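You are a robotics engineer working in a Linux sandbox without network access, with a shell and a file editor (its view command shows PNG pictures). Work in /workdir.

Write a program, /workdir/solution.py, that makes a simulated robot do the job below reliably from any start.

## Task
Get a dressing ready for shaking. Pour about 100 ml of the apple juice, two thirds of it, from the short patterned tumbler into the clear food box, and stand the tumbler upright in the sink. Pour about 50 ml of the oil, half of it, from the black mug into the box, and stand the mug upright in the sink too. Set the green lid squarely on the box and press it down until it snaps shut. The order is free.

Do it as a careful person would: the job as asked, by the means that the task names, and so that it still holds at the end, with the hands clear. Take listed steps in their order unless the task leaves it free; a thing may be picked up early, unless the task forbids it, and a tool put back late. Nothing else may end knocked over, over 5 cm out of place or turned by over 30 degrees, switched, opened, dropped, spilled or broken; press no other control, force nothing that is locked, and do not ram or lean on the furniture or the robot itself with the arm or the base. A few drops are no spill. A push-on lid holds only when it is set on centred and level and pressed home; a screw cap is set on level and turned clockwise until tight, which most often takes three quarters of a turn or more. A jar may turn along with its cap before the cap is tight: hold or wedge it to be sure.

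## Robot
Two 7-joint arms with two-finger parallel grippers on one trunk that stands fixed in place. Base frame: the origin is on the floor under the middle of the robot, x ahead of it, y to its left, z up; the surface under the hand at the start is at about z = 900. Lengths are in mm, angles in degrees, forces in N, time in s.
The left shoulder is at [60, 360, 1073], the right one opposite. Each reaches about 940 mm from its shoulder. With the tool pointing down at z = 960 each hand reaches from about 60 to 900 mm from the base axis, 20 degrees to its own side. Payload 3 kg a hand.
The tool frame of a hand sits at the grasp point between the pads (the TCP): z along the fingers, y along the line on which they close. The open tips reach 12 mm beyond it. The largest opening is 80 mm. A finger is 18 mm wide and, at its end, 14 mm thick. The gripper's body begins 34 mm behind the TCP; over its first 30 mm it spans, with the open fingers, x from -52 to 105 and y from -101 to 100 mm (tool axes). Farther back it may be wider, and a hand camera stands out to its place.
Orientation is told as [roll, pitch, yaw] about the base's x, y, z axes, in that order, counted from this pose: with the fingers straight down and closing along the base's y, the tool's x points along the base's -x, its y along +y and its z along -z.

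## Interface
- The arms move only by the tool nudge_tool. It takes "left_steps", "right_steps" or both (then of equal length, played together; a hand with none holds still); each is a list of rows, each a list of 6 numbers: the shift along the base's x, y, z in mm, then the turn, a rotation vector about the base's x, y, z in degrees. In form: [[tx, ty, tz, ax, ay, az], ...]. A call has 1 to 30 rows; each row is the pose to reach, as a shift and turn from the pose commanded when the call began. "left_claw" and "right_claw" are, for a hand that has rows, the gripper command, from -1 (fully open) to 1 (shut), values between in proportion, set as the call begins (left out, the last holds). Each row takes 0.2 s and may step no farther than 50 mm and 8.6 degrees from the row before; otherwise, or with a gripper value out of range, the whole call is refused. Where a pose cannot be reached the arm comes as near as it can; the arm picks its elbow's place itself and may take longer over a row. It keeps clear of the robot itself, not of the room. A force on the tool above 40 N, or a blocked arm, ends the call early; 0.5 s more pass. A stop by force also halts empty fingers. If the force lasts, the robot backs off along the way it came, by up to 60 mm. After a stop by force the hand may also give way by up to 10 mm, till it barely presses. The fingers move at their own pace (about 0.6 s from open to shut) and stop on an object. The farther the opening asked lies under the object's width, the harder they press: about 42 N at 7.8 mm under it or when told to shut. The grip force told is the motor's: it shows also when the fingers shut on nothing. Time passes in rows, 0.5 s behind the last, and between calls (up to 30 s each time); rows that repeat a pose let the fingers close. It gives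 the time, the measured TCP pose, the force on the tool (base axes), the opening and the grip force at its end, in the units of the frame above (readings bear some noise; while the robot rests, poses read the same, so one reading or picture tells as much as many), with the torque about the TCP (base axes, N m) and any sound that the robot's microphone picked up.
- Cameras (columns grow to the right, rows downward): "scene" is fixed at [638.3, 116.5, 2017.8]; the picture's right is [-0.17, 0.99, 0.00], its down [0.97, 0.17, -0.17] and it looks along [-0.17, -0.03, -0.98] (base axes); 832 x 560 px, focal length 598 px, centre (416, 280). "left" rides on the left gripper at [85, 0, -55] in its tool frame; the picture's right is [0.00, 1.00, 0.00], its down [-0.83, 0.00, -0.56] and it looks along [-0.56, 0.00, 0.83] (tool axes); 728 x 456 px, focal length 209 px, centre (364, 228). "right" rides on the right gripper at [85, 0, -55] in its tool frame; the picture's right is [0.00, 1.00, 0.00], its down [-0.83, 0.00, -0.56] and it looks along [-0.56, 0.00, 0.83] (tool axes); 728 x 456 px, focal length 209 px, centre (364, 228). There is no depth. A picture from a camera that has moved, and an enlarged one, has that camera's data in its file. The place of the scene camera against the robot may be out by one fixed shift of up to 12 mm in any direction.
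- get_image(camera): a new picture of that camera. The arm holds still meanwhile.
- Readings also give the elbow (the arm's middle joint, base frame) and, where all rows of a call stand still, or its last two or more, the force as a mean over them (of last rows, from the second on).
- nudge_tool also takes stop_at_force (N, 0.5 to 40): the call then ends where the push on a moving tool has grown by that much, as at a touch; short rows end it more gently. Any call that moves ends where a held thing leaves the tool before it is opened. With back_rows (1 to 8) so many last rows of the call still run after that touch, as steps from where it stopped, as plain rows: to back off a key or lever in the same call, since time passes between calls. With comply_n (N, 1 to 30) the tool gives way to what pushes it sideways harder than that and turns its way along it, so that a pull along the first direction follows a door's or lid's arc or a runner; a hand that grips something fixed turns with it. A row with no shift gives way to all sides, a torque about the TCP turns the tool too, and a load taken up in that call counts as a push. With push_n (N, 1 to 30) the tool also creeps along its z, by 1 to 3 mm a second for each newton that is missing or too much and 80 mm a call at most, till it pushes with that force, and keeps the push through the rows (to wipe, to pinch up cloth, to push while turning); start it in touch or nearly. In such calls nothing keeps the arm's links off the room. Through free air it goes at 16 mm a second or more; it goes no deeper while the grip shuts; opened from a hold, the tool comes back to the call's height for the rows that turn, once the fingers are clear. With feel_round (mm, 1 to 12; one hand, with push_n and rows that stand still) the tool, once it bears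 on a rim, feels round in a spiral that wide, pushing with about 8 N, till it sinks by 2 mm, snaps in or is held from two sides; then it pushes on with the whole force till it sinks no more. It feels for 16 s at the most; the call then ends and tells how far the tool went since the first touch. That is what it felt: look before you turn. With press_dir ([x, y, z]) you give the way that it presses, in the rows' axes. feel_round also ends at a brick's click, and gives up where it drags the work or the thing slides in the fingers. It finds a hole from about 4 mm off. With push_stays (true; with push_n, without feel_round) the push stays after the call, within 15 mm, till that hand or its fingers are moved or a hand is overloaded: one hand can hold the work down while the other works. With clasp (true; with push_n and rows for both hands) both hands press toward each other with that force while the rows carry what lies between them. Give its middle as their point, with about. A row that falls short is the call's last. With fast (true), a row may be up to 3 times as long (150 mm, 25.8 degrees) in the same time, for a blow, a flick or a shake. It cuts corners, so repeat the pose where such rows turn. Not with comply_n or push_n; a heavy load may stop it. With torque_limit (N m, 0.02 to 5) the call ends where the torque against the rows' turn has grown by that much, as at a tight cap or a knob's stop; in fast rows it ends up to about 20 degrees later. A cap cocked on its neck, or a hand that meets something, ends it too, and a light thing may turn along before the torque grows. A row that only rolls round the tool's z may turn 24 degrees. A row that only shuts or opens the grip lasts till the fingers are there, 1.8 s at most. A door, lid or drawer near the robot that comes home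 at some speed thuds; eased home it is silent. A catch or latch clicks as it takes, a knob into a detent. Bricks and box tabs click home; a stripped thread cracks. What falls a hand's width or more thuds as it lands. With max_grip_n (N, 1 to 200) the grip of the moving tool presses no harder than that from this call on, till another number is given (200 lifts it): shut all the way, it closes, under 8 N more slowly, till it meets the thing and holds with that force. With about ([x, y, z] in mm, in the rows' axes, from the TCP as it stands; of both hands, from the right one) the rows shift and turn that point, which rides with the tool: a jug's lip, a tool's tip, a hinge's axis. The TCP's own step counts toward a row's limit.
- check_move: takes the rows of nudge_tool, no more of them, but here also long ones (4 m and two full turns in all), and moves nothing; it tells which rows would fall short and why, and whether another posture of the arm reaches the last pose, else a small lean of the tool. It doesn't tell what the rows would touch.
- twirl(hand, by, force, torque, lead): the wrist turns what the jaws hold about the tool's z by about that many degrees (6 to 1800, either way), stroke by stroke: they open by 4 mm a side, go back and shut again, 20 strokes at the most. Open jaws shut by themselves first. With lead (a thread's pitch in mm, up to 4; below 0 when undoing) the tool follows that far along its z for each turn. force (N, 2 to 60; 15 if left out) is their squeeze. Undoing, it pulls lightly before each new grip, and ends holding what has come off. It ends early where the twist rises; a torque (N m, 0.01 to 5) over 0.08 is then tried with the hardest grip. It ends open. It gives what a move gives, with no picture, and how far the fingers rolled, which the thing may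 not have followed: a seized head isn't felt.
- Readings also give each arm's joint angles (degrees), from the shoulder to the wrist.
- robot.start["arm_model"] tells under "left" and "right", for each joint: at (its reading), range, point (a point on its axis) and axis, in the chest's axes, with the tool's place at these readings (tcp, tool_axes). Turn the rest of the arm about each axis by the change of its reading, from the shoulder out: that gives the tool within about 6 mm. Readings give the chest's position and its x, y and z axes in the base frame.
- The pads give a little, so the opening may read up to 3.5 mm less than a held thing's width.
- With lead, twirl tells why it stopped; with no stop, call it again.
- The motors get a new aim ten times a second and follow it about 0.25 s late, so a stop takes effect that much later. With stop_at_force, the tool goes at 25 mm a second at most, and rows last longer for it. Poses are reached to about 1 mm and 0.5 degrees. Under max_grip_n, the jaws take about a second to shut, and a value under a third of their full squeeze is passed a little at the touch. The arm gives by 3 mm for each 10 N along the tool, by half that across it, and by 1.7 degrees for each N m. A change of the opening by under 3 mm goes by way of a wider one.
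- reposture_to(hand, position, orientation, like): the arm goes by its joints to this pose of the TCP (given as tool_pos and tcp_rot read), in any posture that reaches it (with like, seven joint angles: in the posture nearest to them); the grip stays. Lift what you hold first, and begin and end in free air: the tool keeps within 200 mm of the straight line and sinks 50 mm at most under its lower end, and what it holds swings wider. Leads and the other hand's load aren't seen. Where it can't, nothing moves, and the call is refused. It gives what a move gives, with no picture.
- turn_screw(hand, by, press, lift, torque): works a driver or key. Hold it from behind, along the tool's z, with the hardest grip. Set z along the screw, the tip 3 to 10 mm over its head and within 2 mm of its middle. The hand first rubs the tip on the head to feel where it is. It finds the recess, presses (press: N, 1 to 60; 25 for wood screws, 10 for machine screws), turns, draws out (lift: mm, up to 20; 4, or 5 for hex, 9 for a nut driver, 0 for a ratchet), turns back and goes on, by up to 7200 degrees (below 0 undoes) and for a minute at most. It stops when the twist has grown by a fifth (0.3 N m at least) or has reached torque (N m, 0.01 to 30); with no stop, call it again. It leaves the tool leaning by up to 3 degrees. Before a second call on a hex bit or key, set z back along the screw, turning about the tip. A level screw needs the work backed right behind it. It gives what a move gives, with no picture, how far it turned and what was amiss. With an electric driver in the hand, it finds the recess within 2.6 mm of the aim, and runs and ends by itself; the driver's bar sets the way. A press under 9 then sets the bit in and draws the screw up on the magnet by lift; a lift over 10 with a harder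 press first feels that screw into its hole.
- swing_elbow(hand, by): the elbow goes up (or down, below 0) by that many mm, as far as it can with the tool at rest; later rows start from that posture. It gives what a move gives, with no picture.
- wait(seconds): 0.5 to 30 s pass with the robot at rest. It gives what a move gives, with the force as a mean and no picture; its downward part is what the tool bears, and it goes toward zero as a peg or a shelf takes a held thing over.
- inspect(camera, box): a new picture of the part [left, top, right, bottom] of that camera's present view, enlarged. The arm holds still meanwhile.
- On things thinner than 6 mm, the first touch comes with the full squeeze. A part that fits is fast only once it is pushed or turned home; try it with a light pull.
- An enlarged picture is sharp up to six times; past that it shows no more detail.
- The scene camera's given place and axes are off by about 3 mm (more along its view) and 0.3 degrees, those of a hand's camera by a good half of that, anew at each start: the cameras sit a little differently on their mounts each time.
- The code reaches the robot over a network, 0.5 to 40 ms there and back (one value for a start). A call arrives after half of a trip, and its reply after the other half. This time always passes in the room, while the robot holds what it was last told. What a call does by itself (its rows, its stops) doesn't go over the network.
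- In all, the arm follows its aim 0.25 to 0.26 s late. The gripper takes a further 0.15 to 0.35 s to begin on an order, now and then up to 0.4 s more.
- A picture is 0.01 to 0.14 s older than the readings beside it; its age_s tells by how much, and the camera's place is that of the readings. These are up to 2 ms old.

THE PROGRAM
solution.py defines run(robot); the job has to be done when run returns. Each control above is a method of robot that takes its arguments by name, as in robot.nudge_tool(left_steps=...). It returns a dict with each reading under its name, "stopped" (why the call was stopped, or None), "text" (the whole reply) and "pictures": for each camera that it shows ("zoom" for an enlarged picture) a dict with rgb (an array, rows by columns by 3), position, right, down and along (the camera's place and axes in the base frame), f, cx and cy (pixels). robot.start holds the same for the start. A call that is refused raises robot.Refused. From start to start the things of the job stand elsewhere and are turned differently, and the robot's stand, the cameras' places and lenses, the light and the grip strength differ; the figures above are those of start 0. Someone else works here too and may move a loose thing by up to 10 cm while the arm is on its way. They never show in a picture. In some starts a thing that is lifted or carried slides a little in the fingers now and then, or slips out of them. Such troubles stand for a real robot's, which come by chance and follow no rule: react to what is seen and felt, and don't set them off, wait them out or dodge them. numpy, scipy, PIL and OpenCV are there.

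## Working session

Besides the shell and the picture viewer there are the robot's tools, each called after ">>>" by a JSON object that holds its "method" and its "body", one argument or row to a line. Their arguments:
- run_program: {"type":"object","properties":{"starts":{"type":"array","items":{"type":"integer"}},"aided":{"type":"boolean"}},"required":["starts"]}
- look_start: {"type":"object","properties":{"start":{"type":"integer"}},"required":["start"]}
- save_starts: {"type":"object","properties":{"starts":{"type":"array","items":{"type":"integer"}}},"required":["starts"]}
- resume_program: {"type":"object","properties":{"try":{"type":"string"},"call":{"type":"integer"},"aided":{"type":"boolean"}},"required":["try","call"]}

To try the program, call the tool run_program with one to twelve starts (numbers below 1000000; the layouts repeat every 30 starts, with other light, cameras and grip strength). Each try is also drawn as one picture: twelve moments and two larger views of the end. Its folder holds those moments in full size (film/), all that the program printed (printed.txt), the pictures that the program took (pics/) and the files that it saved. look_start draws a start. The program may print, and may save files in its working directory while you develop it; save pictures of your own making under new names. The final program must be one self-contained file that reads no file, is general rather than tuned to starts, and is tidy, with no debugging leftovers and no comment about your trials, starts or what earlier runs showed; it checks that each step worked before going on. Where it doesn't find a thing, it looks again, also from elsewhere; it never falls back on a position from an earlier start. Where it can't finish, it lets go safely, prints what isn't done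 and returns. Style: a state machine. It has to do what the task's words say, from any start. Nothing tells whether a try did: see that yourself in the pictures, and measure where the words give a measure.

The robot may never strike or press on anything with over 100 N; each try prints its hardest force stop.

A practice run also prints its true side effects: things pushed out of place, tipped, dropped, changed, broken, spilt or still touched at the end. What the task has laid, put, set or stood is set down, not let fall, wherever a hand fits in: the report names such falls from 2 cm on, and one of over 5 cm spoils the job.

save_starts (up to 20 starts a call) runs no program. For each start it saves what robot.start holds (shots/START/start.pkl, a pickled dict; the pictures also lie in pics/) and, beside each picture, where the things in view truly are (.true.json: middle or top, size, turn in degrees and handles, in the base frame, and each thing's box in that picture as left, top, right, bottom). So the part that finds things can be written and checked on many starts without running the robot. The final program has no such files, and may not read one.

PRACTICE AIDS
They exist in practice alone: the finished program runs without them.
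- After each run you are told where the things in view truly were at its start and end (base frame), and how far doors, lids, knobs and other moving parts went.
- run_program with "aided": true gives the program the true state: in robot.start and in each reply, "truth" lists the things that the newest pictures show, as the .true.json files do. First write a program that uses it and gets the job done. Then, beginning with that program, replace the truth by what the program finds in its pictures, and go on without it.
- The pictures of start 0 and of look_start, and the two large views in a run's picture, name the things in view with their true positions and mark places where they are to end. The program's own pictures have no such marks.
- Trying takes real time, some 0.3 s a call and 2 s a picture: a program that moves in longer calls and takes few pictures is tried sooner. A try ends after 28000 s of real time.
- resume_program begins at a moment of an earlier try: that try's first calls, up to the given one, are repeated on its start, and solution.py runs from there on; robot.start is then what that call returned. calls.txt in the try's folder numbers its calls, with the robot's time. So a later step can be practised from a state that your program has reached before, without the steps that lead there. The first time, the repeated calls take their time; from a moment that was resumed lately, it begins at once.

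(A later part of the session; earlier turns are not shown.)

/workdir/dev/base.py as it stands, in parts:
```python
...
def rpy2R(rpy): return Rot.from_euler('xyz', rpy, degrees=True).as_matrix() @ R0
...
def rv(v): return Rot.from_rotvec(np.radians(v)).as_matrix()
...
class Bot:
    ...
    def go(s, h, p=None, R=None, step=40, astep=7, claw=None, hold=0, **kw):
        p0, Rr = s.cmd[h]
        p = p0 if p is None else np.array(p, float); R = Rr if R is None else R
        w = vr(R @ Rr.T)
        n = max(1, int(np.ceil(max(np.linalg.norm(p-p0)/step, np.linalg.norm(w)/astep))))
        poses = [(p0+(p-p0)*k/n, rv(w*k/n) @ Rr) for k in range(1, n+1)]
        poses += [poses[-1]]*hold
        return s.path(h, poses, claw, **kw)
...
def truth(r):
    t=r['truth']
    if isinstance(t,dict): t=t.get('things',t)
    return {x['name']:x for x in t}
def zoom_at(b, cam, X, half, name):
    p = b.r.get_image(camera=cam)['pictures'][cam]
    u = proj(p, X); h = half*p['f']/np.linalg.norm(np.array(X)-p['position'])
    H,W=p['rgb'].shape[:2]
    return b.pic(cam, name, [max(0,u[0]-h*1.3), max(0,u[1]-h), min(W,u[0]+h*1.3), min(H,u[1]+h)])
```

```bash
cd /workdir && ls runs/003_start0 runs/003_start0/* | head -80 | tr '\n' ' '; head -30 runs/003_start0/printed.txt | cut -c1-700; cat > dev/mont.py <<'E'
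import sys
from PIL import Image
out=sys.argv[1]; cols=int(sys.argv[2]); w=int(sys.argv[3])
ims=[Image.open(f).convert('RGB') for f in sys.argv[4:]]
ims=[i.resize((w,int(i.size[1]*w/i.size[0])),Image.LANCZOS) for i in ims]
H=max(i.size[1] for i in ims)
m=Image.new('RGB',(cols*w,H*((len(ims)+cols-1)//cols)))
for k,i in enumerate(ims): m.paste(i,((k%cols)*w,(k//cols)*H))
m.save(out)
E
```

```text
runs/003_start0/box_a.pkl runs/003_start0/box_a.png runs/003_start0/calls.txt runs/003_start0/film.png runs/003_start0/lid_a.pkl runs/003_start0/lid_a.png runs/003_start0/lid_b.pkl runs/003_start0/lid_b.png runs/003_start0/lid_c.pkl runs/003_start0/lid_c.png runs/003_start0/lid_s.pkl runs/003_start0/lid_s.png runs/003_start0/mug_a.pkl runs/003_start0/mug_a.png runs/003_start0/mug_b.pkl runs/003_start0/mug_b.png runs/003_start0/mug_s.pkl runs/003_start0/mug_s.png runs/003_start0/printed.txt runs/003_start0/scene.pkl runs/003_start0/scene.png runs/003_start0/solution.py runs/003_start0/tum_a.pkl runs/003_start0/tum_a.png runs/003_start0/tum_b.pkl runs/003_start0/tum_b.png runs/003_start0/tum_s.pkl runs/003_start0/tum_s.png  runs/003_start0: box_a.pkl box_a.png calls.txt film film.png lid_a.pkl lid_a.png lid_b.pkl lid_b.png lid_c.pkl lid_c.png lid_s.pkl lid_s.png mug_a.pkl mug_a.png mug_b.pkl mug_b.png mug_s.pkl mug_s.png pics printed.txt scene.pkl scene.png solution.py tum_a.pkl tum_a.png tum_b.pkl tum_b.png tum_s.pkl tum_s.png  runs/003_start0/film: 00_0s.png 01_8s.png 02_14s.png 03_21s.png 04_26s.png 05_29s.png 06_29s.png 07_29s.png 08_34s.png 09_45s.png 10_75s.png 11_75s.png  runs/003_start0/pics: 000_left.json 000_left.png 000_right.json 000_right.png <class 'list'> ['Refused', 'start']
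time: 2.1
left_tool_pos: [540.2, 339.1, 1234.7]
left_tcp_rot: [0.0, 0.0, 0.0]
left_wrist_force: [0.8, 0.1, -0.1]
left_torque: [0.0, 0.03, -0.01]
left_grip_width: 80.0
left_grip_force: 0.1
left_joint angles: [0.5, -14.2, 1.7, 110.2, 0.4, 84.1, 2.1]
left_elbow: [62.4, 355.8, 1397.3]
right_tool_pos: [448.7, -319.6, 1042.5]
right_tcp_rot: [0.1, -0.1, 0.0]
right_wrist_force: [0.4, 0.2, -0.7]
right_torque: [0.02, -0.04, 0.03]
right_grip_width: 79.9
right_grip_force: 0.1
right_joint angles: [5.5, -25.7, 0.4, 149.4, 0.3, 56.2, 5.7]
right_elbow: [-1.0, -362.5, 1392.0]
right joints allow a turn about the tool's z of: [160.0, -260.0]
chest position: [-0.2, 0.1, 1073.1]
chest axes: [[1.0, 0.0, 0.0001], [0.0, 1.0, -0.0001], [-0.0001, 0.0001, 1.0]]
dict_keys(['stopped', 'text', 'time', 'left_tool_pos', 'left_tcp_rot', 'left_wrist_force', 'left_torque', 'left_grip_width', 'left_grip_force', 'left_joint angles', 'left_elbow', 'right_tool_pos', 'right_tcp_rot', 'right_wrist_force', 'right_torque', 'right_grip_width', 'right_grip_force', 'right_joint angles', 'right_elbow', "right joints allow a turn about the tool's z of", 'chest position', 'chest axes', 'truth', 'pictures']) dict_keys([])
time: 30.8
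left_tool_pos: [300.8, 651.6, 1251.1]
left_tcp_rot: [0.2, 0.1, -0.1]
left_wrist_force: [0.0, 0.9, 0.0]
left_mean force: [-0.07, -0.06, 0.09]
left_torque: [0.01, 0.04, 0.0]
left_grip_width: 80.0
left_grip_force: 0.0
```

```bash
cd /workdir/runs/003_start0 && python3 ../../dev/mont.py ../../dev/m.png 2 700 lid_a.png lid_b.png lid_c.png box_a.png; python3 ../../dev/mont.py ../../dev/m2.png 3 560 tum_a.png tum_b.png tum_s.png mug_a.png mug_b.png mug_s.png
```

```text
(no output)
```

View /workdir/dev/m.png

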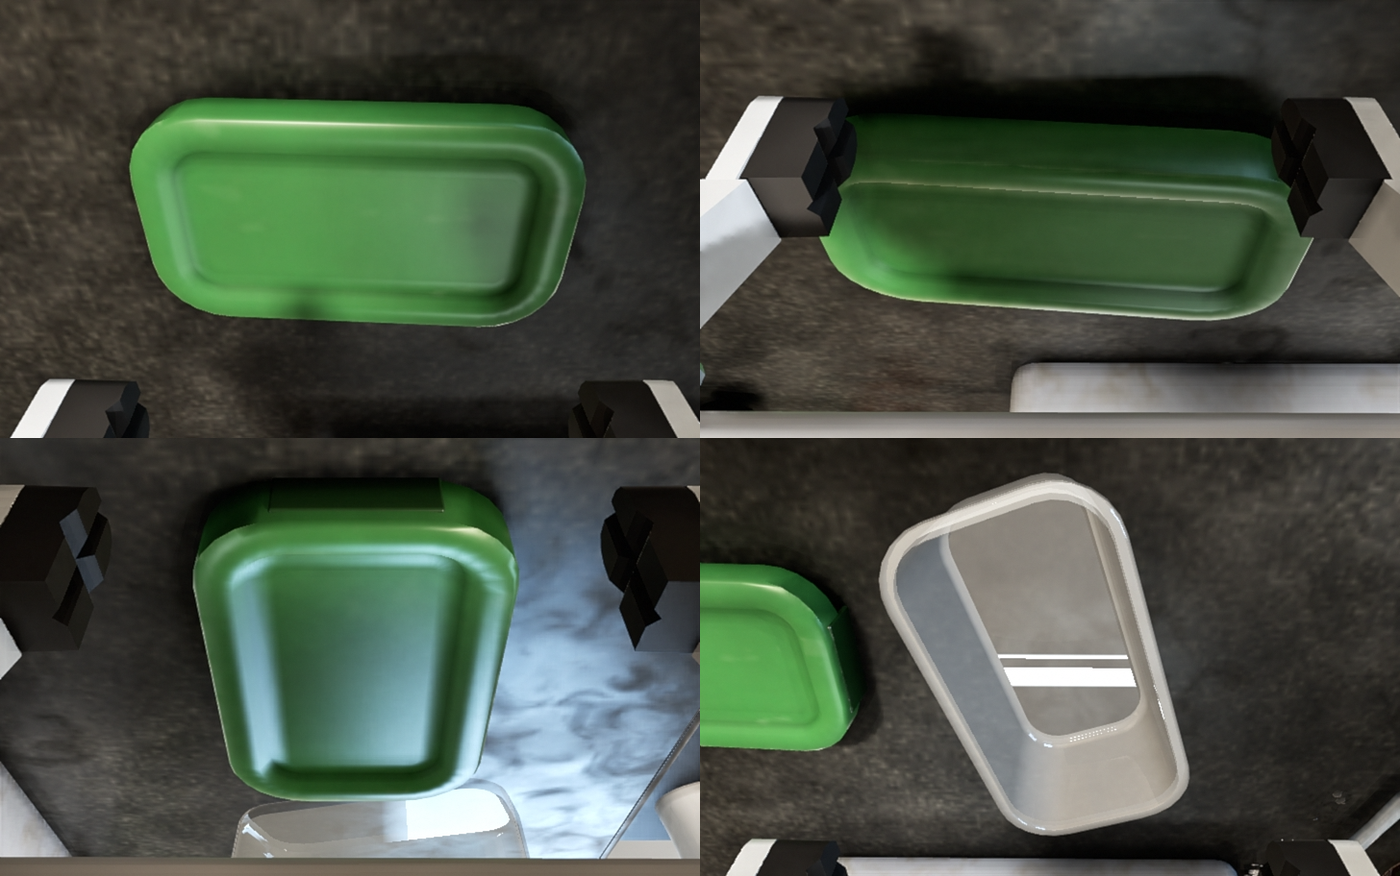

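View /workdir/dev/m2.png

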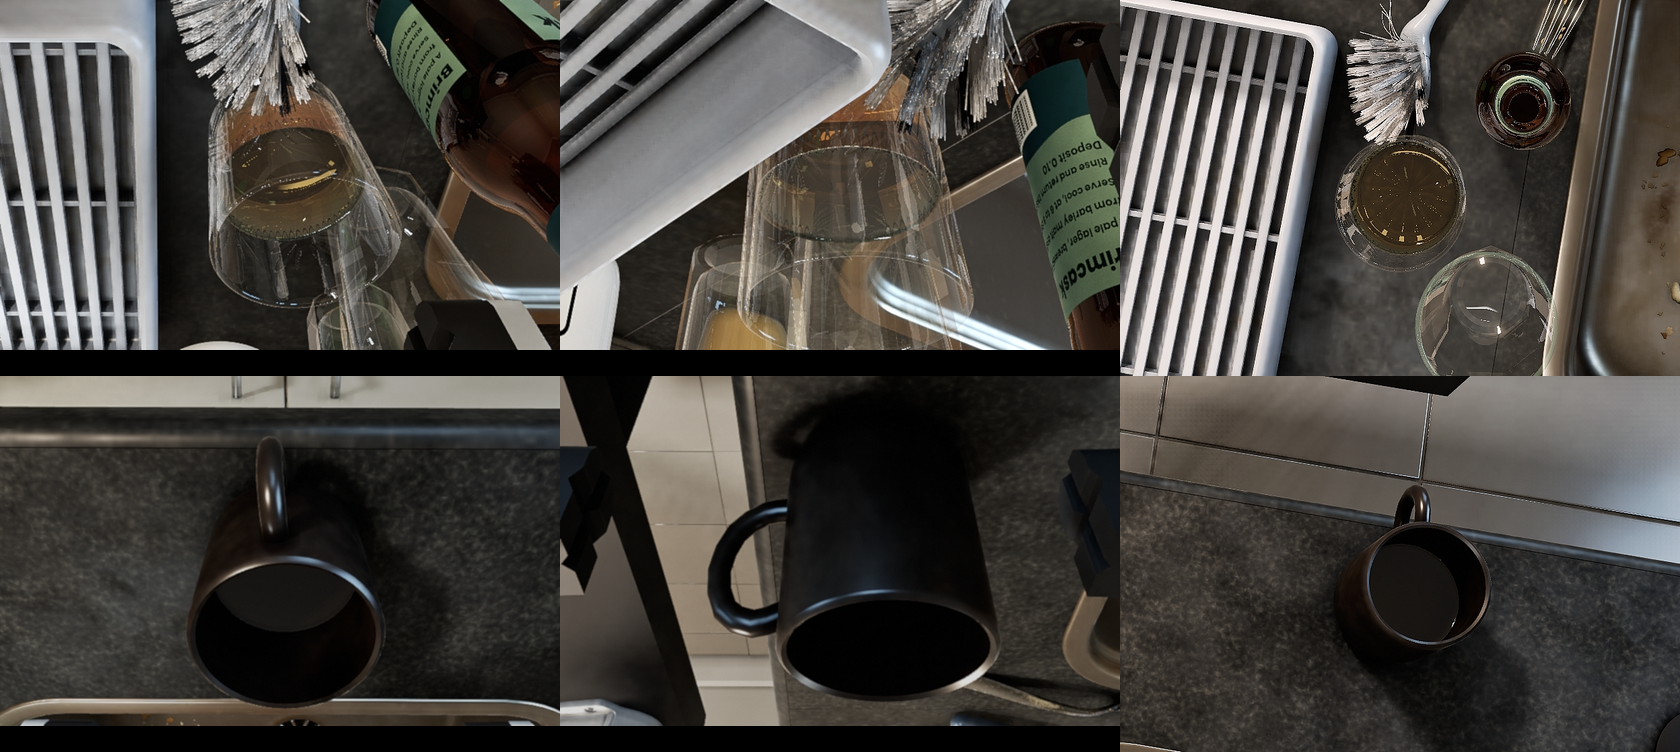

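```bash
cd /workdir && cat dev/base.py > solution.py; cat >> solution.py <<'E'
def run(robot):
    b = Bot(robot)
    T = truth(robot.start)
    lid = np.array(T['lid']['centre'])
    b.go('right', lid+[0,0,60], claw=1)
    for d in [(0,0),(0,60),(0,-60),(40,0),(-40,0),(0,-150)]:
        b.go('right', lid+[d[0],d[1],40], hold=1)
        r=b.go('right', lid+[d[0],d[1],-10], step=2, stop_at_force=2)
        print(d, r['right_tool_pos'], r['right_wrist_force'], r['right_grip_width'])
        b.go('right', lid+[d[0],d[1],40])
    b.go('right', lid+[-100,0,100], claw=-1)
    b.go('right', [330,lid[1],945], rpy2R([0,-45,0]))
    zoom_at(b,'right',lid,80,'lid_a')
    b.go('right', [330,lid[1],1100], rpy2R([0,0,0]))
    # look at each other
    b.go('right', [450,-60,1200], rpy2R([0,0,0]))
    b.go('left', [450,250,1250], rpy2R([0,-56,-90]))
    zoom_at(b,'left',[430,-60,1260],150,'hand_a')
    b.go('right', [450,-60,1200], rpy2R([0,0,-90]))
    zoom_at(b,'left',[450,-60,1260],150,'hand_b')
    zoom_at(b,'left',[450,-60,1220],60,'hand_c')
    b.go('right', [450,-60,1200], rpy2R([0,0,-90]),claw=1,hold=4)
    zoom_at(b,'left',[450,-60,1220],60,'hand_d')
    print(b.last['text'])
E
```

```text
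(no output)
```

>>> {"method": "run_program", "body": {
  "starts": [0],
  "aided": true
}}

```text
start 0: the program ran to its end; ended at 51 s after 36 calls; force stops 0; side effects: none; picture: runs/004_start0/film.png
truly, at the start (base frame, mm): patterned tumbler middle [752.0, 59.0, 946.0], turned -78.0 degrees; food box middle [477.0, -135.0, 930.0], turned 19.0 degrees; sink bowl top [721.0, 408.0, 750.0], turned -90.0 degrees; mug middle [379.0, 406.0, 941.0], turned -174.0 degrees; beer bottle middle [676.0, 124.0, 1004.0], turned -90.0 degrees; table fork middle [549.0, 162.0, 907.0], turned -17.0 degrees; lid middle [490.0, -321.0, 913.0], turned -90.0 degrees; dish drainer middle [798.0, -177.0, 950.0], turned -90.0 degrees; mixer tap spout middle [929.0, 528.0, 1170.0], turned to 24.0 degrees (shut 0.0, open 60.0); dish brush middle [589.0, 75.0, 922.0], turned -24.0 degrees; tall glass middle [810.0, 125.0, 964.0], turned -82.0 degrees; sink plug middle [465.0, 630.0, 913.0], turned -90.0 degrees
truly, at the end (base frame, mm): patterned tumbler middle [752.0, 59.0, 946.0], turned -78.0 degrees; food box middle [477.0, -135.0, 930.0], turned 19.0 degrees; sink bowl top [721.0, 408.0, 750.0], turned -90.0 degrees; beer bottle middle [676.0, 124.0, 1004.0], turned -90.0 degrees; table fork middle [549.0, 162.0, 907.0], turned -17.0 degrees; dish brush middle [589.0, 75.0, 922.0], turned -24.0 degrees; lid middle [490.0, -321.0, 913.0], turned -90.0 degrees
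truly, parts that move: mixer tap spout turns from 0 (shut) to 60 (open) degrees: 24 at the start, 24 to 24 on the way, 24 at the end; relief valve slides from 0 (shut) to 8 (open) mm: -0 at the start, -0 to -0 on the way, -0 at the end; sprayer plunger slides from 0 (shut) to 85 (open) mm: 0 at the start, 0 to 0 on the way, 0 at the end; thumb lever turns from 0 (shut) to 14 (open) degrees: -0 at the start, -0 to -0 on the way, -0 at the end; dishwasher program dial turns from 0 (shut) to 240 (open) degrees: 0 at the start, 0 to 0 on the way, 0 at the end; dishwasher power button slides from 0 (shut) to 2 (open) mm: -0 at the start, -0 to -0 on the way, -0 at the end; dishwasher start button slides from 0 (shut) to 2 (open) mm: -0 at the start, -0 to -0 on the way, -0 at the end
STOP stopped in row 13 (right hand): the force on the tool changed by as much as was asked; the commanded pose now lies on the row's line, as far along as the tool got
(0, 0) [490.4, -320.3, 931.2] [0.2, 0.1, 0.1] 0.2
STOP stopped in row 11 (right hand): the force on the tool changed by as much as was asked; the commanded pose now lies on the row's line, as far along as the tool got
(0, 60) [489.5, -261.3, 934.8] [0.3, -1.1, 0.2] 0.2
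STOP stopped in row 13 (right hand): the force on the tool changed by as much as was asked; the commanded pose now lies on the row's line, as far along as the tool got
(0, -60) [489.8, -381.8, 929.7] [0.1, 0.3, 0.6] 0.2
STOP stopped in row 11 (right hand): the force on the tool changed by as much as was asked; the commanded pose now lies on the row's line, as far along as the tool got
(40, 0) [530.4, -320.1, 934.1] [0.5, 0.4, 0.1] 0.2
STOP stopped in row 11 (right hand): the force on the tool changed by as much as was asked; the commanded pose now lies on the row's line, as far along as the tool got
(-40, 0) [450.4, -321.5, 933.9] [-0.4, -0.6, 0.5] 0.2
STOP stopped in row 23 (right hand): the force on the tool changed by as much as was asked; the commanded pose now lies on the row's line, as far along as the tool got
(0, -150) [489.9, -471.0, 912.3] [-0.3, -0.5, 0.8] 0.2
time: 51.0
left_tool_pos: [449.8, 249.6, 1249.9]
left_tcp_rot: [0.2, -55.9, -90.0]
left_wrist_force: [-0.9, -0.4, 0.1]
left_mean force: [0.03, 0.0, -0.02]
left_torque: [0.0, 0.01, -0.05]
left_grip_width: 80.0
left_grip_force: 0.1
left_joint angles: [28.8, -35.4, -27.9, 134.3, 41.3, 76.0, -95.0]
left_elbow: [-29.7, 451.6, 1372.6]
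right_tool_pos: [484.8, -59.1, 1238.8]
right_tcp_rot: [0.0, 25.8, -90.1]
right_wrist_force: [0.3, 0.0, 0.1]
right_mean force: [-0.18, -0.03, 0.01]
right_torque: [-0.02, -0.01, 0.03]
right_grip_width: 0.3
right_grip_force: 29.2
right_joint angles: [-75.6, -66.5, 54.2, 109.9, 80.7, 118.3, 81.5]
right_elbow: [55.2, -83.0, 1242.5]
right joints allow a turn about the tool's z of: [30.0, -300.0]
chest position: [-0.1, -0.0, 1073.1]
chest axes: [[1.0, 0.0, 0.0], [0.0, 1.0, 0.0], [0.0, 0.0, 1.0]]
```

```bash
cd /workdir/runs/004_start0 && python3 ../../dev/mont.py ../../dev/m.png 2 728 lid_a.png hand_a.png hand_b.png hand_c.png; cut -c1-260 calls.txt | tail -14
```

```text
23 38.0 s inspect
24 40.0 s nudge_tool
25 42.2 s nudge_tool
26 45.7 s nudge_tool
27 45.7 s get_image
28 45.7 s inspect
29 48.8 s nudge_tool
30 48.9 s get_image
31 48.9 s inspect
32 48.9 s get_image
33 48.9 s inspect
34 51.0 s nudge_tool
35 51.1 s get_image
36 51.1 s inspect
```

View /workdir/dev/m.png

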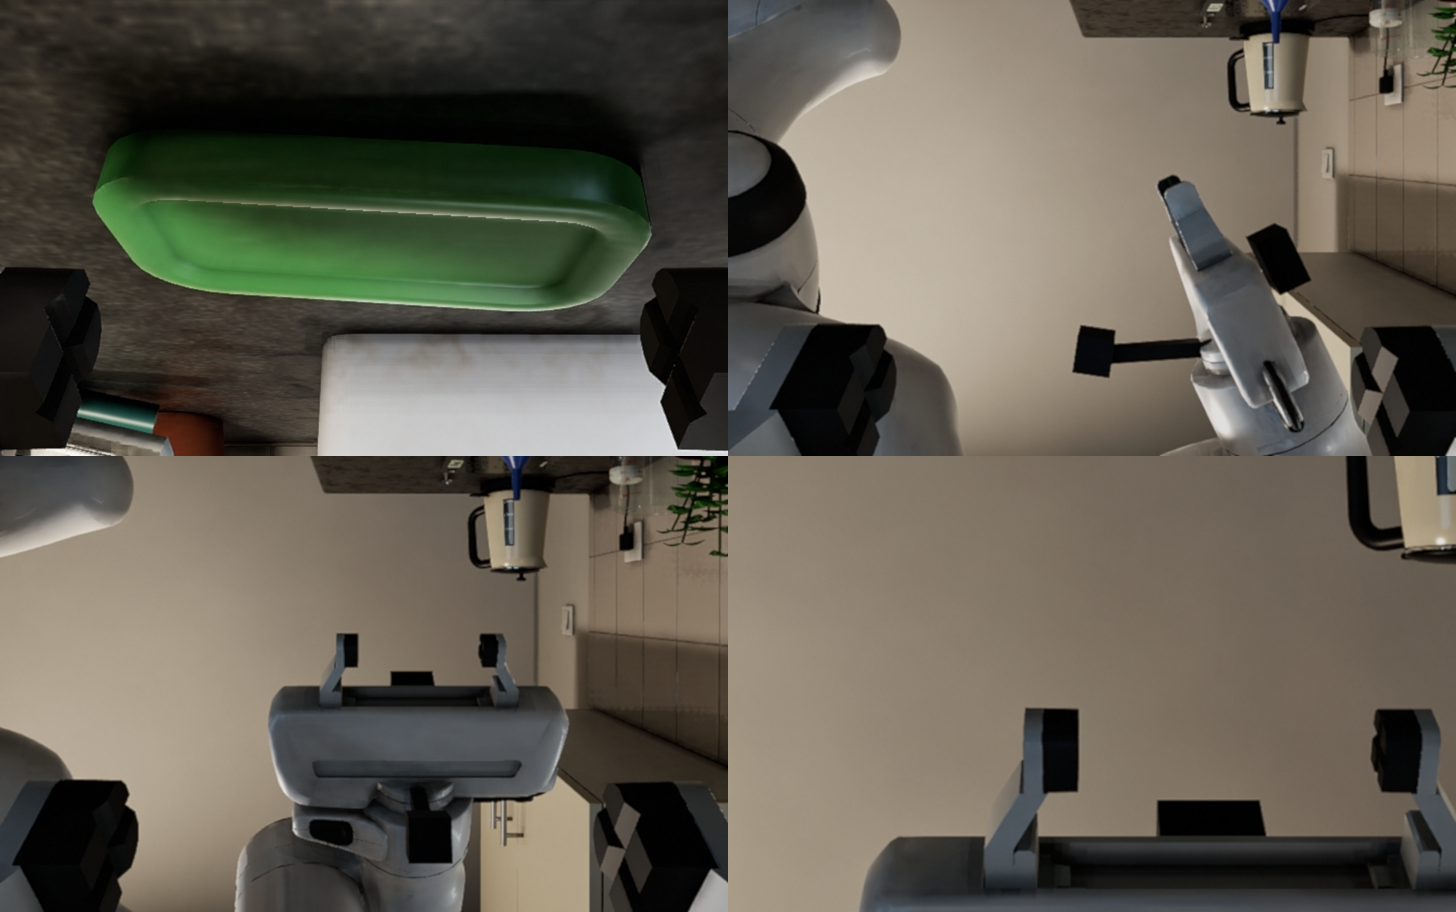

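```bash
cd /workdir && cat dev/base.py > solution.py; cat >> solution.py <<'E'
def show(b,h,tag):
    r=b.last
    print(tag, r[h+'_tool_pos'], r[h+'_tcp_rot'], 'F',r.get(h+'_mean force',r[h+'_wrist_force']), 'w',r[h+'_grip_width'], r[h+'_grip_force'], [l for l in r['text'].split('\n') if 'sound' in l or 'heard' in l])
def tr(b,cam,names):
    r=b.r.get_image(camera=cam); T=truth(r)
    for n in names:
        if n in T: print('   ',n,T[n]['centre'],T[n]['yaw'],T[n]['tilt'],T[n]['foot_top_z'])
    return T
def run(robot):
    b = Bot(robot); h='right'
    T = truth(robot.start)
    lid = np.array(T['lid']['centre']); box=np.array(T['food box']['centre']); by=T['food box']['yaw']
    g = lid+[-42,0,0]
    R=rpy2R([0,0,90]); R=rv([2.7,0,0])@R
    b.go(h, g+[0,0,50], R, claw=0.1, hold=2)
    b.go(h, g+[0,0,30], hold=2); b.last=robot.wait(seconds=8); show(b,h,'empty')
    r=b.go(h, g+[0,0,5], step=1, stop_at_force=2); show(b,h,'touch')
    b.go(h, claw=1, hold=6); show(b,h,'closed')
    zoom_at(b,h,lid,70,'a'); tr(b,h,['lid'])
    b.go(h, b.cmd[h][0]+[0,0,80], step=10,hold=2); b.last=robot.wait(seconds=8); show(b,h,'lifted')
    zoom_at(b,h,lid+[0,0,80],70,'b'); T=tr(b,h,['lid'])
    p,Rc=b.cmd[h]
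    off=np.array(T['lid']['centre'])-p
    dy=(by-T['lid']['yaw']+90)%180-90
    Rd=rv([0,0,dy])@rv([-2.7,0,0])
    pt=box+[0,0,60]-Rd@off
    b.go(h, pt, Rd@Rc, step=20,astep=5,hold=2); show(b,h,'over'); T=tr(b,h,['lid','food box'])
    zoom_at(b,h,box+[0,0,40],70,'c')
    b.go(h, b.cmd[h][0]+np.r_[(box-T['lid']['centre'])[:2],0],hold=2)
    r=b.go(h, b.cmd[h][0]+[0,0,-45], step=1.5, stop_at_force=3); show(b,h,'set'); T=tr(b,h,['lid','food box'])
    zoom_at(b,h,box+[0,0,40],70,'d')
    b.go(h, claw=0.1, hold=5); b.go(h,b.cmd[h][0]+[0,0,30]); T=tr(b,h,['lid','food box'])
    b.go(h, np.r_[box[:2],1000], claw=1,hold=3)
    for f in (10,20,30,39):
        r=b.go(h, np.r_[box[:2],960], step=1, stop_at_force=f); b.go(h,hold=2); show(b,h,'press'); print(r['text'][-300:]); T=tr(b,h,['lid','food box'])
        b.go(h, np.r_[box[:2],990])
    b.go(h, box+[0,-120,150],claw=-1)
    zoom_at(b,h,box+[0,0,20],90,'e')
E
```

```text
(no output)
```

>>> {"method": "run_program", "body": {
  "starts": [0],
  "aided": true
}}

```text
start 0: the program ran to its end; ended at 83 s after 46 calls; force stops 0; side effects: none; picture: runs/005_start0/film.png
truly, at the start (base frame, mm): patterned tumbler middle [752.0, 59.0, 946.0], turned -78.0 degrees; food box middle [477.0, -135.0, 930.0], turned 19.0 degrees; sink bowl top [721.0, 408.0, 750.0], turned -90.0 degrees; mug middle [379.0, 406.0, 941.0], turned -174.0 degrees; beer bottle middle [676.0, 124.0, 1004.0], turned -90.0 degrees; table fork middle [549.0, 162.0, 907.0], turned -17.0 degrees; lid middle [490.0, -321.0, 913.0], turned -90.0 degrees; dish drainer middle [798.0, -177.0, 950.0], turned -90.0 degrees; mixer tap spout middle [929.0, 528.0, 1170.0], turned to 24.0 degrees (shut 0.0, open 60.0); dish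 brush middle [589.0, 75.0, 922.0], turned -24.0 degrees; tall glass middle [810.0, 125.0, 964.0], turned -82.0 degrees; sink plug middle [465.0, 630.0, 913.0], turned -90.0 degrees
truly, at the end (base frame, mm): patterned tumbler middle [752.0, 59.0, 946.0], turned -78.0 degrees; food box middle [477.0, -135.0, 930.0], turned 19.0 degrees; sink bowl top [721.0, 408.0, 750.0], turned -90.0 degrees; mug middle [379.0, 406.0, 941.0], turned -174.0 degrees; lid middle [522.0, -212.0, 938.0], turned -150.0 degrees; beer bottle middle [676.0, 124.0, 1004.0], turned -90.0 degrees; dish drainer middle [798.0, -177.0, 950.0], turned -90.0 degrees; table fork middle [549.0, 162.0, 907.0], turned -17.0 degrees; dish brush middle [589.0, 75.0, 922.0], turned -24.0 degrees; sprayer pump head middle [739.0, -472.0, 945.0], turned -5.0 degrees; relief valve middle [728.0, -563.0, 960.0], slid to -0.0 (shut 0.0, open 8.0); sprayer plunger middle [715.0, -579.0, 928.0], slid to 0.0 (shut 0.0, open 85.0); mixer tap spout middle [929.0, 528.0, 1170.0], turned to 24.0 degrees (shut 0.0, open 60.0); tall glass middle [810.0, 125.0, 964.0], turned -82.0 degrees; sink plug middle [465.0, 630.0, 913.0], turned -90.0 degrees
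truly, parts that move: mixer tap spout turns from 0 (shut) to 60 (open) degrees: 24 at the start, 24 to 24 on the way, 24 at the end; relief valve slides from 0 (shut) to 8 (open) mm: -0 at the start, -0 to -0 on the way, -0 at the end; sprayer plunger slides from 0 (shut) to 85 (open) mm: 0 at the start, 0 to 0 on the way, 0 at the end; thumb lever turns from 0 (shut) to 14 (open) degrees: -0 at the start, -0 to -0 on the way, -0 at the end
ed one
over [463.1, -137.8, 1006.8] [0.3, -0.5, 32.6] F [0.3, 0.3, 0.0] w 0.0 32.4 []
    lid [522.0, -212.0, 938.0] -150.0 40 [900.0, 975.0]
    food box [477.0, -135.0, 930.0] 19.0 0 [900.0, 961.0]
set [418.3, -61.5, 962.4] [0.2, -0.5, 32.6] F [1.0, -0.3, -0.1] w 0.0 32.5 []
    lid [522.0, -212.0, 938.0] -150.0 40 [900.0, 975.0]
    food box [477.0, -135.0, 930.0] 19.0 0 [900.0, 961.0]
    lid [522.0, -212.0, 938.0] -150.0 40 [900.0, 975.0]
    food box [477.0, -135.0, 930.0] 19.0 0 [900.0, 961.0]
press [476.4, -135.5, 961.0] [0.2, -0.5, 32.6] F [-0.18, -0.17, 0.01] w 0.3 32.6 []
p_width: 0.3
right_grip_force: 32.2
right_joint angles: [12.8, -3.8, 15.5, 140.9, 1.9, 42.2, -5.7]
right_elbow: [112.3, -327.2, 1392.7]
right joints allow a turn about the tool's z of: [120.0, -200.0]
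chest position: [-0.1, 0.1, 1073.1]
chest axes: [[1.0, 0.0, 0.0], [0.0, 1.0, 0.0], [0.0, 0.0, 1.0]]
    lid [522.0, -212.0, 938.0] -150.0 40 [900.0, 975.0]
    food box [477.0, -135.0, 930.0] 19.0 0 [900.0, 961.0]
press [477.0, -136.2, 960.7] [0.2, -0.5, 32.6] F [0.12, 0.05, -0.12] w 0.3 32.0 []
p_width: 0.3
right_grip_force: 32.8
right_joint angles: [12.8, -3.7, 15.4, 140.9, 1.9, 42.2, -5.8]
right_elbow: [112.6, -327.4, 1393.5]
right joints allow a turn about the tool's z of: [120.0, -200.0]
chest position: [-0.1, 0.1, 1073.1]
chest axes: [[1.0, 0.0, 0.0], [0.0, 1.0, 0.0], [0.0, 0.0, 1.0]]
    lid [522.0, -212.0, 938.0] -150.0 40 [900.0, 975.0]
    food box [477.0, -135.0, 930.0] 19.0 0 [900.0, 961.0]
press [476.6, -135.7, 959.9] [0.2, -0.5, 32.6] F [0.05, 0.04, -0.18] w 0.3 32.3 []
p_width: 0.3
right_grip_force: 32.0
right_joint angles: [12.8, -3.6, 15.4, 141.0, 1.9, 42.0, -5.7]
right_elbow: [113.7, -326.9, 1393.0]
right joints allow a turn about the tool's z of: [120.0, -200.0]
chest position: [-0.1, 0.1, 1073.1]
chest axes: [[1.0, 0.0, 0.0], [0.0, 1.0, 0.0], [0.0, 0.0, 1.0]]
    lid [522.0, -212.0, 938.0] -150.0 40 [900.0, 975.0]
    food box [477.0, -135.0, 930.0] 19.0 0 [900.0, 961.0]
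press [477.3, -135.7, 961.0] [0.2, -0.5, 32.6] F [-0.02, -0.35, 0.26] w 0.3 32.8 []
: 0.3
right_grip_force: 33.1
right_joint angles: [12.8, -3.6, 15.4, 140.9, 1.9, 42.2, -5.7]
right_elbow: [113.8, -326.6, 1395.5]
right joints allow a turn about the tool's z of: [120.0, -200.0]
chest position: [-0.2, 0.1, 1073.1]
chest axes: [[1.0, 0.0, 0.0001], [0.0, 1.0, 0.0], [-0.0001, 0.0, 1.0]]
    lid [522.0, -212.0, 938.0] -150.0 40 [900.0, 975.0]
    food box [477.0, -135.0, 930.0] 19.0 0 [900.0, 961.0]
```

```bash
cd /workdir/runs/005_start0 && head -12 printed.txt | cut -c1-400; python3 ../../dev/mont.py ../../dev/m.png 3 500 a.png b.png c.png
```

```text
empty [447.6, -319.9, 943.4] [0.0, -2.7, 89.8] F [-0.03, -0.04, 0.04] w 35.5 0.1 []
STOP stopped in row 16 (right hand): the force on the tool changed by as much as was asked; the commanded pose now lies on the row's line, as far along as the tool got
touch [448.3, -320.2, 930.7] [0.0, -2.7, 89.8] F [-0.5, 0.2, -0.4] w 35.7 0.1 []
closed [448.3, -320.2, 930.8] [0.0, -2.7, 89.8] F [-0.05, -0.09, 0.23] w 10.6 41.6 []
    lid [491.0, -321.0, 913.0] -91.0 3 [900.0, 927.0]
lifted [448.5, -321.8, 1010.8] [0.0, -2.7, 89.8] F [0.01, 0.04, -0.32] w 10.6 41.9 []
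    lid [491.0, -323.0, 994.0] -90.0 3 [980.0, 1007.0]
STOP stopped in row 14 (right hand): the held thing left the tool; the commanded pose is now the measured one
over [463.1, -137.8, 1006.8] [0.3, -0.5, 32.6] F [0.3, 0.3, 0.0] w 0.0 32.4 []
    lid [522.0, -212.0, 938.0] -150.0 40 [900.0, 975.0]
    food box [477.0, -135.0, 930.0] 19.0 0 [900.0, 961.0]
set [418.3, -61.5, 962.4] [0.2, -0.5, 32.6] F [1.0, -0.3, -0.1] w 0.0 32.5 []
```

View /workdir/dev/m.png

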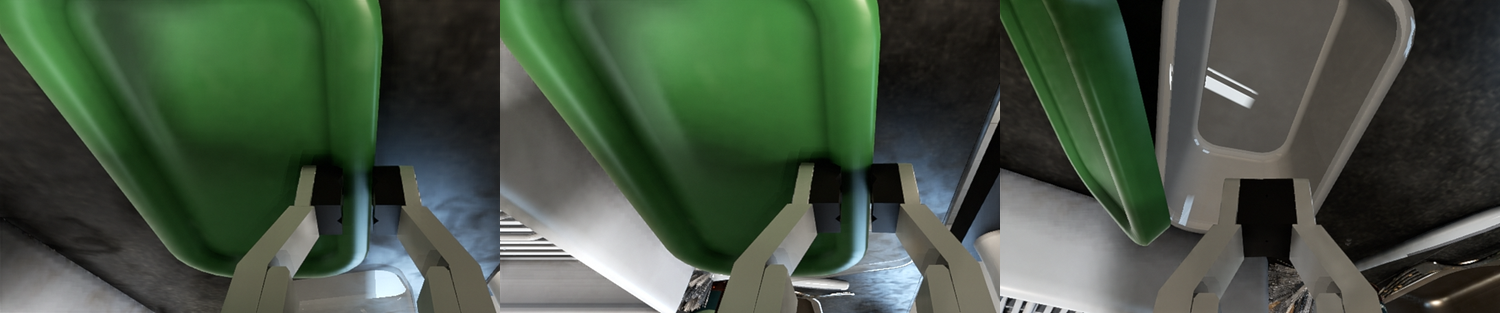

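```bash
cd /workdir && cat >> dev/base.py <<'E'
def show(b,h,tag):
    r=b.last
    print(tag, 't',r['time'], r[h+'_tool_pos'], r[h+'_tcp_rot'], 'F',r.get(h+'_mean force',r[h+'_wrist_force']), 'w',r[h+'_grip_width'], r[h+'_grip_force'], [l for l in r['text'].split('\n') if 'sound' in l or 'heard' in l])
def tr(b,cam,names):
    r=b.r.get_image(camera=cam); T=truth(r)
    for n in names:
        if n in T: print('   ',n,T[n]['centre'],T[n]['yaw'],T[n]['tilt'],T[n]['foot_top_z'])
    return T
E
cat dev/base.py > solution.py; cat >> solution.py <<'E'
def run(robot):
    b = Bot(robot); h='right'
    T = truth(robot.start)
    for (F,dz,roll) in [(200,0,0),(200,-1.5,0),(15,-1.5,0),(200,-1.5,10),(200,-1.5,-10)]:
        print('=====',F,dz,roll)
        lid = np.array(T['lid']['centre']); ly=T['lid']['yaw']
        A=rv([0,0,ly+90])
        g = lid+A@[-42,0,0]
        R=A@rv([2.7,0,0])@rv([0,roll,0])@rpy2R([0,0,90])
        g=g+A@[12*np.sin(np.radians(roll)),0,0]
        b.go(h, g+[0,0,50], R, claw=0.45, hold=2)
        b.go(h, g+[0,0,26], hold=2)
        r=b.go(h, g+[0,0,5], step=1, stop_at_force=2); show(b,h,'touch')
        b.go(h, b.cmd[h][0]+[0,0,dz],hold=2); show(b,h,'down')
        b.go(h, claw=1, hold=6, max_grip_n=F); show(b,h,'closed')
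        p=b.cmd[h][0].copy()
        b.go(h, p+[0,0,20], step=10,hold=2); show(b,h,'lifted'); tr(b,h,['lid'])
        for k in range(3):
            b.go(h, p+[0,-60,20], rv([0,0,-30])@R, step=20,astep=5); b.go(h, p+[0,0,20], R,step=20,astep=5)
            show(b,h,'moved'); 
            if b.last[h+'_grip_width']<3: break
        tr(b,h,['lid'])
        b.last=robot.wait(seconds=20); show(b,h,'waited'); tr(b,h,['lid'])
        b.go(h,p+[0,0,1.5],R,step=5,hold=1); b.go(h,claw=0.3,hold=4); b.go(h,p+[0,0,60]); T=tr(b,h,['lid'])
E
```

```text
(no output)
```

>>> {"method": "run_program", "body": {
  "starts": [0],
  "aided": true
}}

```text
start 0: the program ran to its end; ended at 209 s after 88 calls; force stops 0; side effects: none; picture: runs/006_start0/film.png
truly, at the start (base frame, mm): patterned tumbler middle [752.0, 59.0, 946.0], turned -78.0 degrees; food box middle [477.0, -135.0, 930.0], turned 19.0 degrees; sink bowl top [721.0, 408.0, 750.0], turned -90.0 degrees; mug middle [379.0, 406.0, 941.0], turned -174.0 degrees; beer bottle middle [676.0, 124.0, 1004.0], turned -90.0 degrees; table fork middle [549.0, 162.0, 907.0], turned -17.0 degrees; lid middle [490.0, -321.0, 913.0], turned -90.0 degrees; dish drainer middle [798.0, -177.0, 950.0], turned -90.0 degrees; mixer tap spout middle [929.0, 528.0, 1170.0], turned to 24.0 degrees (shut 0.0, open 60.0); dish brush middle [589.0, 75.0, 922.0], turned -24.0 degrees; tall glass middle [810.0, 125.0, 964.0], turned -82.0 degrees; sink plug middle [465.0, 630.0, 913.0], turned -90.0 degrees
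truly, at the end (base frame, mm): patterned tumbler middle [752.0, 59.0, 946.0], turned -78.0 degrees; food box middle [477.0, -135.0, 930.0], turned 19.0 degrees; sink bowl top [721.0, 408.0, 750.0], turned -90.0 degrees; mug middle [379.0, 406.0, 941.0], turned -174.0 degrees; lid middle [519.0, -401.0, 913.0], turned -120.0 degrees; sprayer pump head middle [739.0, -472.0, 945.0], turned -5.0 degrees; relief valve middle [728.0, -563.0, 960.0], slid to -0.0 (shut 0.0, open 8.0); sprayer plunger middle [715.0, -579.0, 928.0], slid to 0.0 (shut 0.0, open 85.0); thumb lever middle [761.0, -580.0, 912.0], turned to -0.0 degrees (shut 0.0, open 14.0); beer bottle middle [676.0, 124.0, 1004.0], turned -90.0 degrees; table fork middle [549.0, 162.0, 907.0], turned -17.0 degrees; dish drainer middle [798.0, -177.0, 950.0], turned -90.0 degrees; funnel middle [705.0, -715.0, 962.0], turned -90.0 degrees; mixer tap spout middle [929.0, 528.0, 1170.0], turned to 24.0 degrees (shut 0.0, open 60.0); dish brush middle [589.0, 75.0, 922.0], turned -24.0 degrees; tall glass middle [810.0, 125.0, 964.0], turned -82.0 degrees
truly, parts that move: mixer tap spout turns from 0 (shut) to 60 (open) degrees: 24 at the start, 24 to 24 on the way, 24 at the end; relief valve slides from 0 (shut) to 8 (open) mm: -0 at the start, -0 to -0 on the way, -0 at the end; sprayer plunger slides from 0 (shut) to 85 (open) mm: 0 at the start, 0 to 0 on the way, 0 at the end; thumb lever turns from 0 (shut) to 14 (open) degrees: -0 at the start, -0 to -0 on the way, -0 at the end

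    lid [502.0, -389.0, 913.0] -119.0 3 [900.0, 927.0]
moved t 101.2 [463.4, -369.7, 949.0] [-0.3, -2.7, 61.3] F [0.2, -0.2, 1.2] w 0.1 0.0 []
    lid [502.0, -389.0, 913.0] -119.0 3 [900.0, 927.0]
waited t 121.7 [463.2, -369.7, 949.4] [-0.2, -2.7, 61.1] F [0.06, 0.03, 0.01] w 0.1 0.0 []
    lid [502.0, -389.0, 913.0] -119.0 3 [900.0, 927.0]
    lid [514.0, -396.0, 913.0] -120.0 3 [900.0, 927.0]
===== 200 -1.5 10
STOP stopped in row 7 (right hand): the force on the tool changed by as much as was asked; the commanded pose now lies on the row's line, as far along as the tool got
touch t 130.9 [480.2, -376.2, 934.7] [9.9, -3.0, 60.2] F [1.0, -0.3, 0.9] w 22.1 0.5 []
down t 132.0 [480.6, -376.5, 934.2] [10.0, -2.7, 60.2] F [-1.65, 0.07, 4.9] w 21.8 0.2 []
closed t 134.1 [479.5, -376.3, 933.0] [10.0, -2.8, 60.2] F [-0.79, 0.09, 2.67] w 0.0 32.4 []
lifted t 135.4 [480.0, -376.9, 952.6] [10.0, -2.7, 60.2] F [-0.1, -0.14, 0.05] w 0.0 32.3 []
    lid [510.0, -395.0, 913.0] -120.0 3 [900.0, 927.0]
moved t 139.0 [479.2, -375.8, 952.8] [10.1, -2.4, 59.8] F [-0.1, 0.4, -0.2] w 0.0 32.9 []
    lid [510.0, -395.0, 913.0] -120.0 3 [900.0, 927.0]
waited t 159.6 [479.3, -376.1, 952.8] [10.1, -2.5, 59.6] F [-0.01, 0.09, -0.01] w 0.0 32.2 []
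    lid [510.0, -395.0, 913.0] -120.0 3 [900.0, 927.0]
    lid [516.0, -398.0, 913.0] -119.0 3 [900.0, 927.0]
===== 200 -1.5 -10
STOP stopped in row 12 (right hand): the force on the tool changed by as much as was asked; the commanded pose now lies on the row's line, as far along as the tool got
touch t 169.5 [476.0, -376.4, 928.4] [-9.8, -2.5, 60.7] F [-0.7, 0.1, 0.3] w 22.1 0.3 []
down t 170.6 [476.3, -377.3, 927.3] [-9.9, -2.5, 60.7] F [-0.74, 0.75, 3.17] w 22.1 0.1 []
closed t 172.9 [476.3, -377.1, 928.4] [-10.0, -2.5, 60.7] F [-0.54, 0.26, 4.84] w 10.9 42.3 []
lifted t 174.2 [476.3, -377.0, 945.9] [-9.9, -2.5, 60.7] F [-0.29, -0.15, -0.15] w 10.9 41.7 []
    lid [516.0, -399.0, 933.0] -119.0 6 [916.0, 950.0]
moved t 177.9 [477.3, -376.7, 946.7] [-10.1, -2.7, 61.1] F [0.3, 0.5, 0.5] w 10.9 41.9 []
moved t 181.4 [476.6, -377.2, 947.4] [-10.0, -2.5, 60.6] F [-0.9, 0.0, -0.6] w 10.9 42.1 []
moved t 184.8 [476.0, -377.1, 947.2] [-10.1, -2.7, 61.0] F [0.3, -0.2, -0.1] w 11.0 42.1 []
    lid [516.0, -399.0, 934.0] -119.0 6 [916.0, 952.0]
waited t 205.3 [476.1, -377.3, 947.2] [-10.1, -2.7, 60.9] F [0.04, 0.01, -0.36] w 11.0 42.4 []
    lid [516.0, -399.0, 935.0] -119.0 7 [916.0, 953.0]
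    lid [519.0, -401.0, 913.0] -120.0 3 [900.0, 927.0]
```

```bash
cd /workdir; d=$(ls -d runs/* | tail -1); grep -v "changed by as much" $d/printed.txt | cut -c1-130 | head -50
```

```text
===== 200 0 0
touch t 7.2 [447.9, -321.1, 930.3] [-0.1, -2.9, 89.9] F [-0.3, -0.2, 0.0] w 21.4 0.2 []
down t 8.3 [448.0, -321.1, 930.3] [-0.1, -2.9, 89.9] F [-0.06, 0.02, 0.28] w 21.7 0.1 []
closed t 10.6 [448.0, -321.1, 930.5] [-0.1, -2.9, 90.0] F [-0.12, -0.11, 0.51] w 10.5 42.0 []
lifted t 11.9 [447.0, -321.2, 950.8] [-0.1, -2.9, 89.9] F [-0.16, -0.21, -0.15] w 10.5 42.0 []
    lid [490.0, -321.0, 934.0] -90.0 3 [920.0, 948.0]
STOP stopped in row 3 (right hand): the held thing left the tool; the commanded pose is now the measured one
moved t 14.7 [448.3, -368.4, 950.8] [0.3, -2.5, 66.2] F [-0.9, 0.2, 0.4] w 0.0 32.7 []
    lid [481.0, -397.0, 913.0] -117.0 3 [900.0, 927.0]
waited t 35.3 [448.4, -369.3, 950.9] [0.3, -2.5, 66.2] F [0.01, 0.02, -0.01] w 0.0 32.3 []
    lid [481.0, -397.0, 913.0] -117.0 3 [900.0, 927.0]
    lid [498.0, -388.0, 913.0] -119.0 3 [900.0, 927.0]
===== 200 -1.5 0
touch t 46.7 [461.6, -368.0, 930.5] [0.1, -2.6, 61.3] F [-0.7, -0.9, -0.6] w 21.7 0.1 []
down t 47.8 [461.8, -368.0, 930.2] [0.0, -2.7, 61.3] F [-1.28, 0.18, 4.04] w 21.7 0.1 []
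closed t 49.9 [462.1, -368.0, 930.2] [-0.3, -2.8, 61.3] F [-1.07, -0.02, 4.79] w 11.0 42.1 []
lifted t 51.2 [461.0, -367.4, 948.6] [0.0, -2.7, 61.3] F [-0.09, 0.18, -0.12] w 11.0 42.3 []
    lid [499.0, -387.0, 931.0] -119.0 3 [918.0, 945.0]
moved t 54.8 [461.6, -368.2, 949.6] [0.0, -2.8, 60.8] F [-0.4, 0.7, -0.3] w 11.0 41.7 []
moved t 58.4 [461.7, -368.1, 949.1] [-0.1, -2.7, 60.9] F [-0.4, -0.3, -0.2] w 11.0 41.6 []
moved t 62.0 [462.6, -367.9, 949.2] [-0.2, -2.7, 60.5] F [0.3, -0.2, -1.2] w 11.0 42.6 []
    lid [500.0, -389.0, 932.0] -119.0 3 [919.0, 945.0]
waited t 82.5 [462.5, -367.9, 949.2] [-0.1, -2.8, 61.0] F [-0.04, 0.05, -0.31] w 11.0 42.4 []
    lid [500.0, -388.0, 932.0] -119.0 3 [919.0, 945.0]
    lid [499.0, -389.0, 913.0] -119.0 3 [900.0, 927.0]
===== 15 -1.5 0
touch t 92.4 [462.8, -368.9, 930.4] [-0.2, -2.8, 61.0] F [-0.5, -0.4, -0.2] w 21.8 0.1 []
down t 93.5 [462.8, -368.9, 930.2] [-0.3, -2.8, 61.0] F [-0.27, 0.05, 2.43] w 21.8 0.2 []
closed t 96.4 [462.3, -368.8, 930.2] [-0.3, -2.7, 60.9] F [-0.49, 0.03, 2.83] w 11.0 16.3 []
STOP stopped in row 4 (right hand): the held thing left the tool; the commanded pose is now the measured one
lifted t 97.8 [461.9, -368.7, 948.8] [-0.3, -2.7, 60.9] F [-0.69, -0.38, 0.66] w 0.1 0.0 []
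    lid [502.0, -389.0, 913.0] -119.0 3 [900.0, 927.0]
moved t 101.2 [463.4, -369.7, 949.0] [-0.3, -2.7, 61.3] F [0.2, -0.2, 1.2] w 0.1 0.0 []
    lid [502.0, -389.0, 913.0] -119.0 3 [900.0, 927.0]
waited t 121.7 [463.2, -369.7, 949.4] [-0.2, -2.7, 61.1] F [0.06, 0.03, 0.01] w 0.1 0.0 []
    lid [502.0, -389.0, 913.0] -119.0 3 [900.0, 927.0]
    lid [514.0, -396.0, 913.0] -120.0 3 [900.0, 927.0]
===== 200 -1.5 10
touch t 130.9 [480.2, -376.2, 934.7] [9.9, -3.0, 60.2] F [1.0, -0.3, 0.9] w 22.1 0.5 []
down t 132.0 [480.6, -376.5, 934.2] [10.0, -2.7, 60.2] F [-1.65, 0.07, 4.9] w 21.8 0.2 []
closed t 134.1 [479.5, -376.3, 933.0] [10.0, -2.8, 60.2] F [-0.79, 0.09, 2.67] w 0.0 32.4 []
lifted t 135.4 [480.0, -376.9, 952.6] [10.0, -2.7, 60.2] F [-0.1, -0.14, 0.05] w 0.0 32.3 []
    lid [510.0, -395.0, 913.0] -120.0 3 [900.0, 927.0]
moved t 139.0 [479.2, -375.8, 952.8] [10.1, -2.4, 59.8] F [-0.1, 0.4, -0.2] w 0.0 32.9 []
    lid [510.0, -395.0, 913.0] -120.0 3 [900.0, 927.0]
waited t 159.6 [479.3, -376.1, 952.8] [10.1, -2.5, 59.6] F [-0.01, 0.09, -0.01] w 0.0 32.2 []
    lid [510.0, -395.0, 913.0] -120.0 3 [900.0, 927.0]
    lid [516.0, -398.0, 913.0] -119.0 3 [900.0, 927.0]
===== 200 -1.5 -10
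touch t 169.5 [476.0, -376.4, 928.4] [-9.8, -2.5, 60.7] F [-0.7, 0.1, 0.3] w 22.1 0.3 []
```

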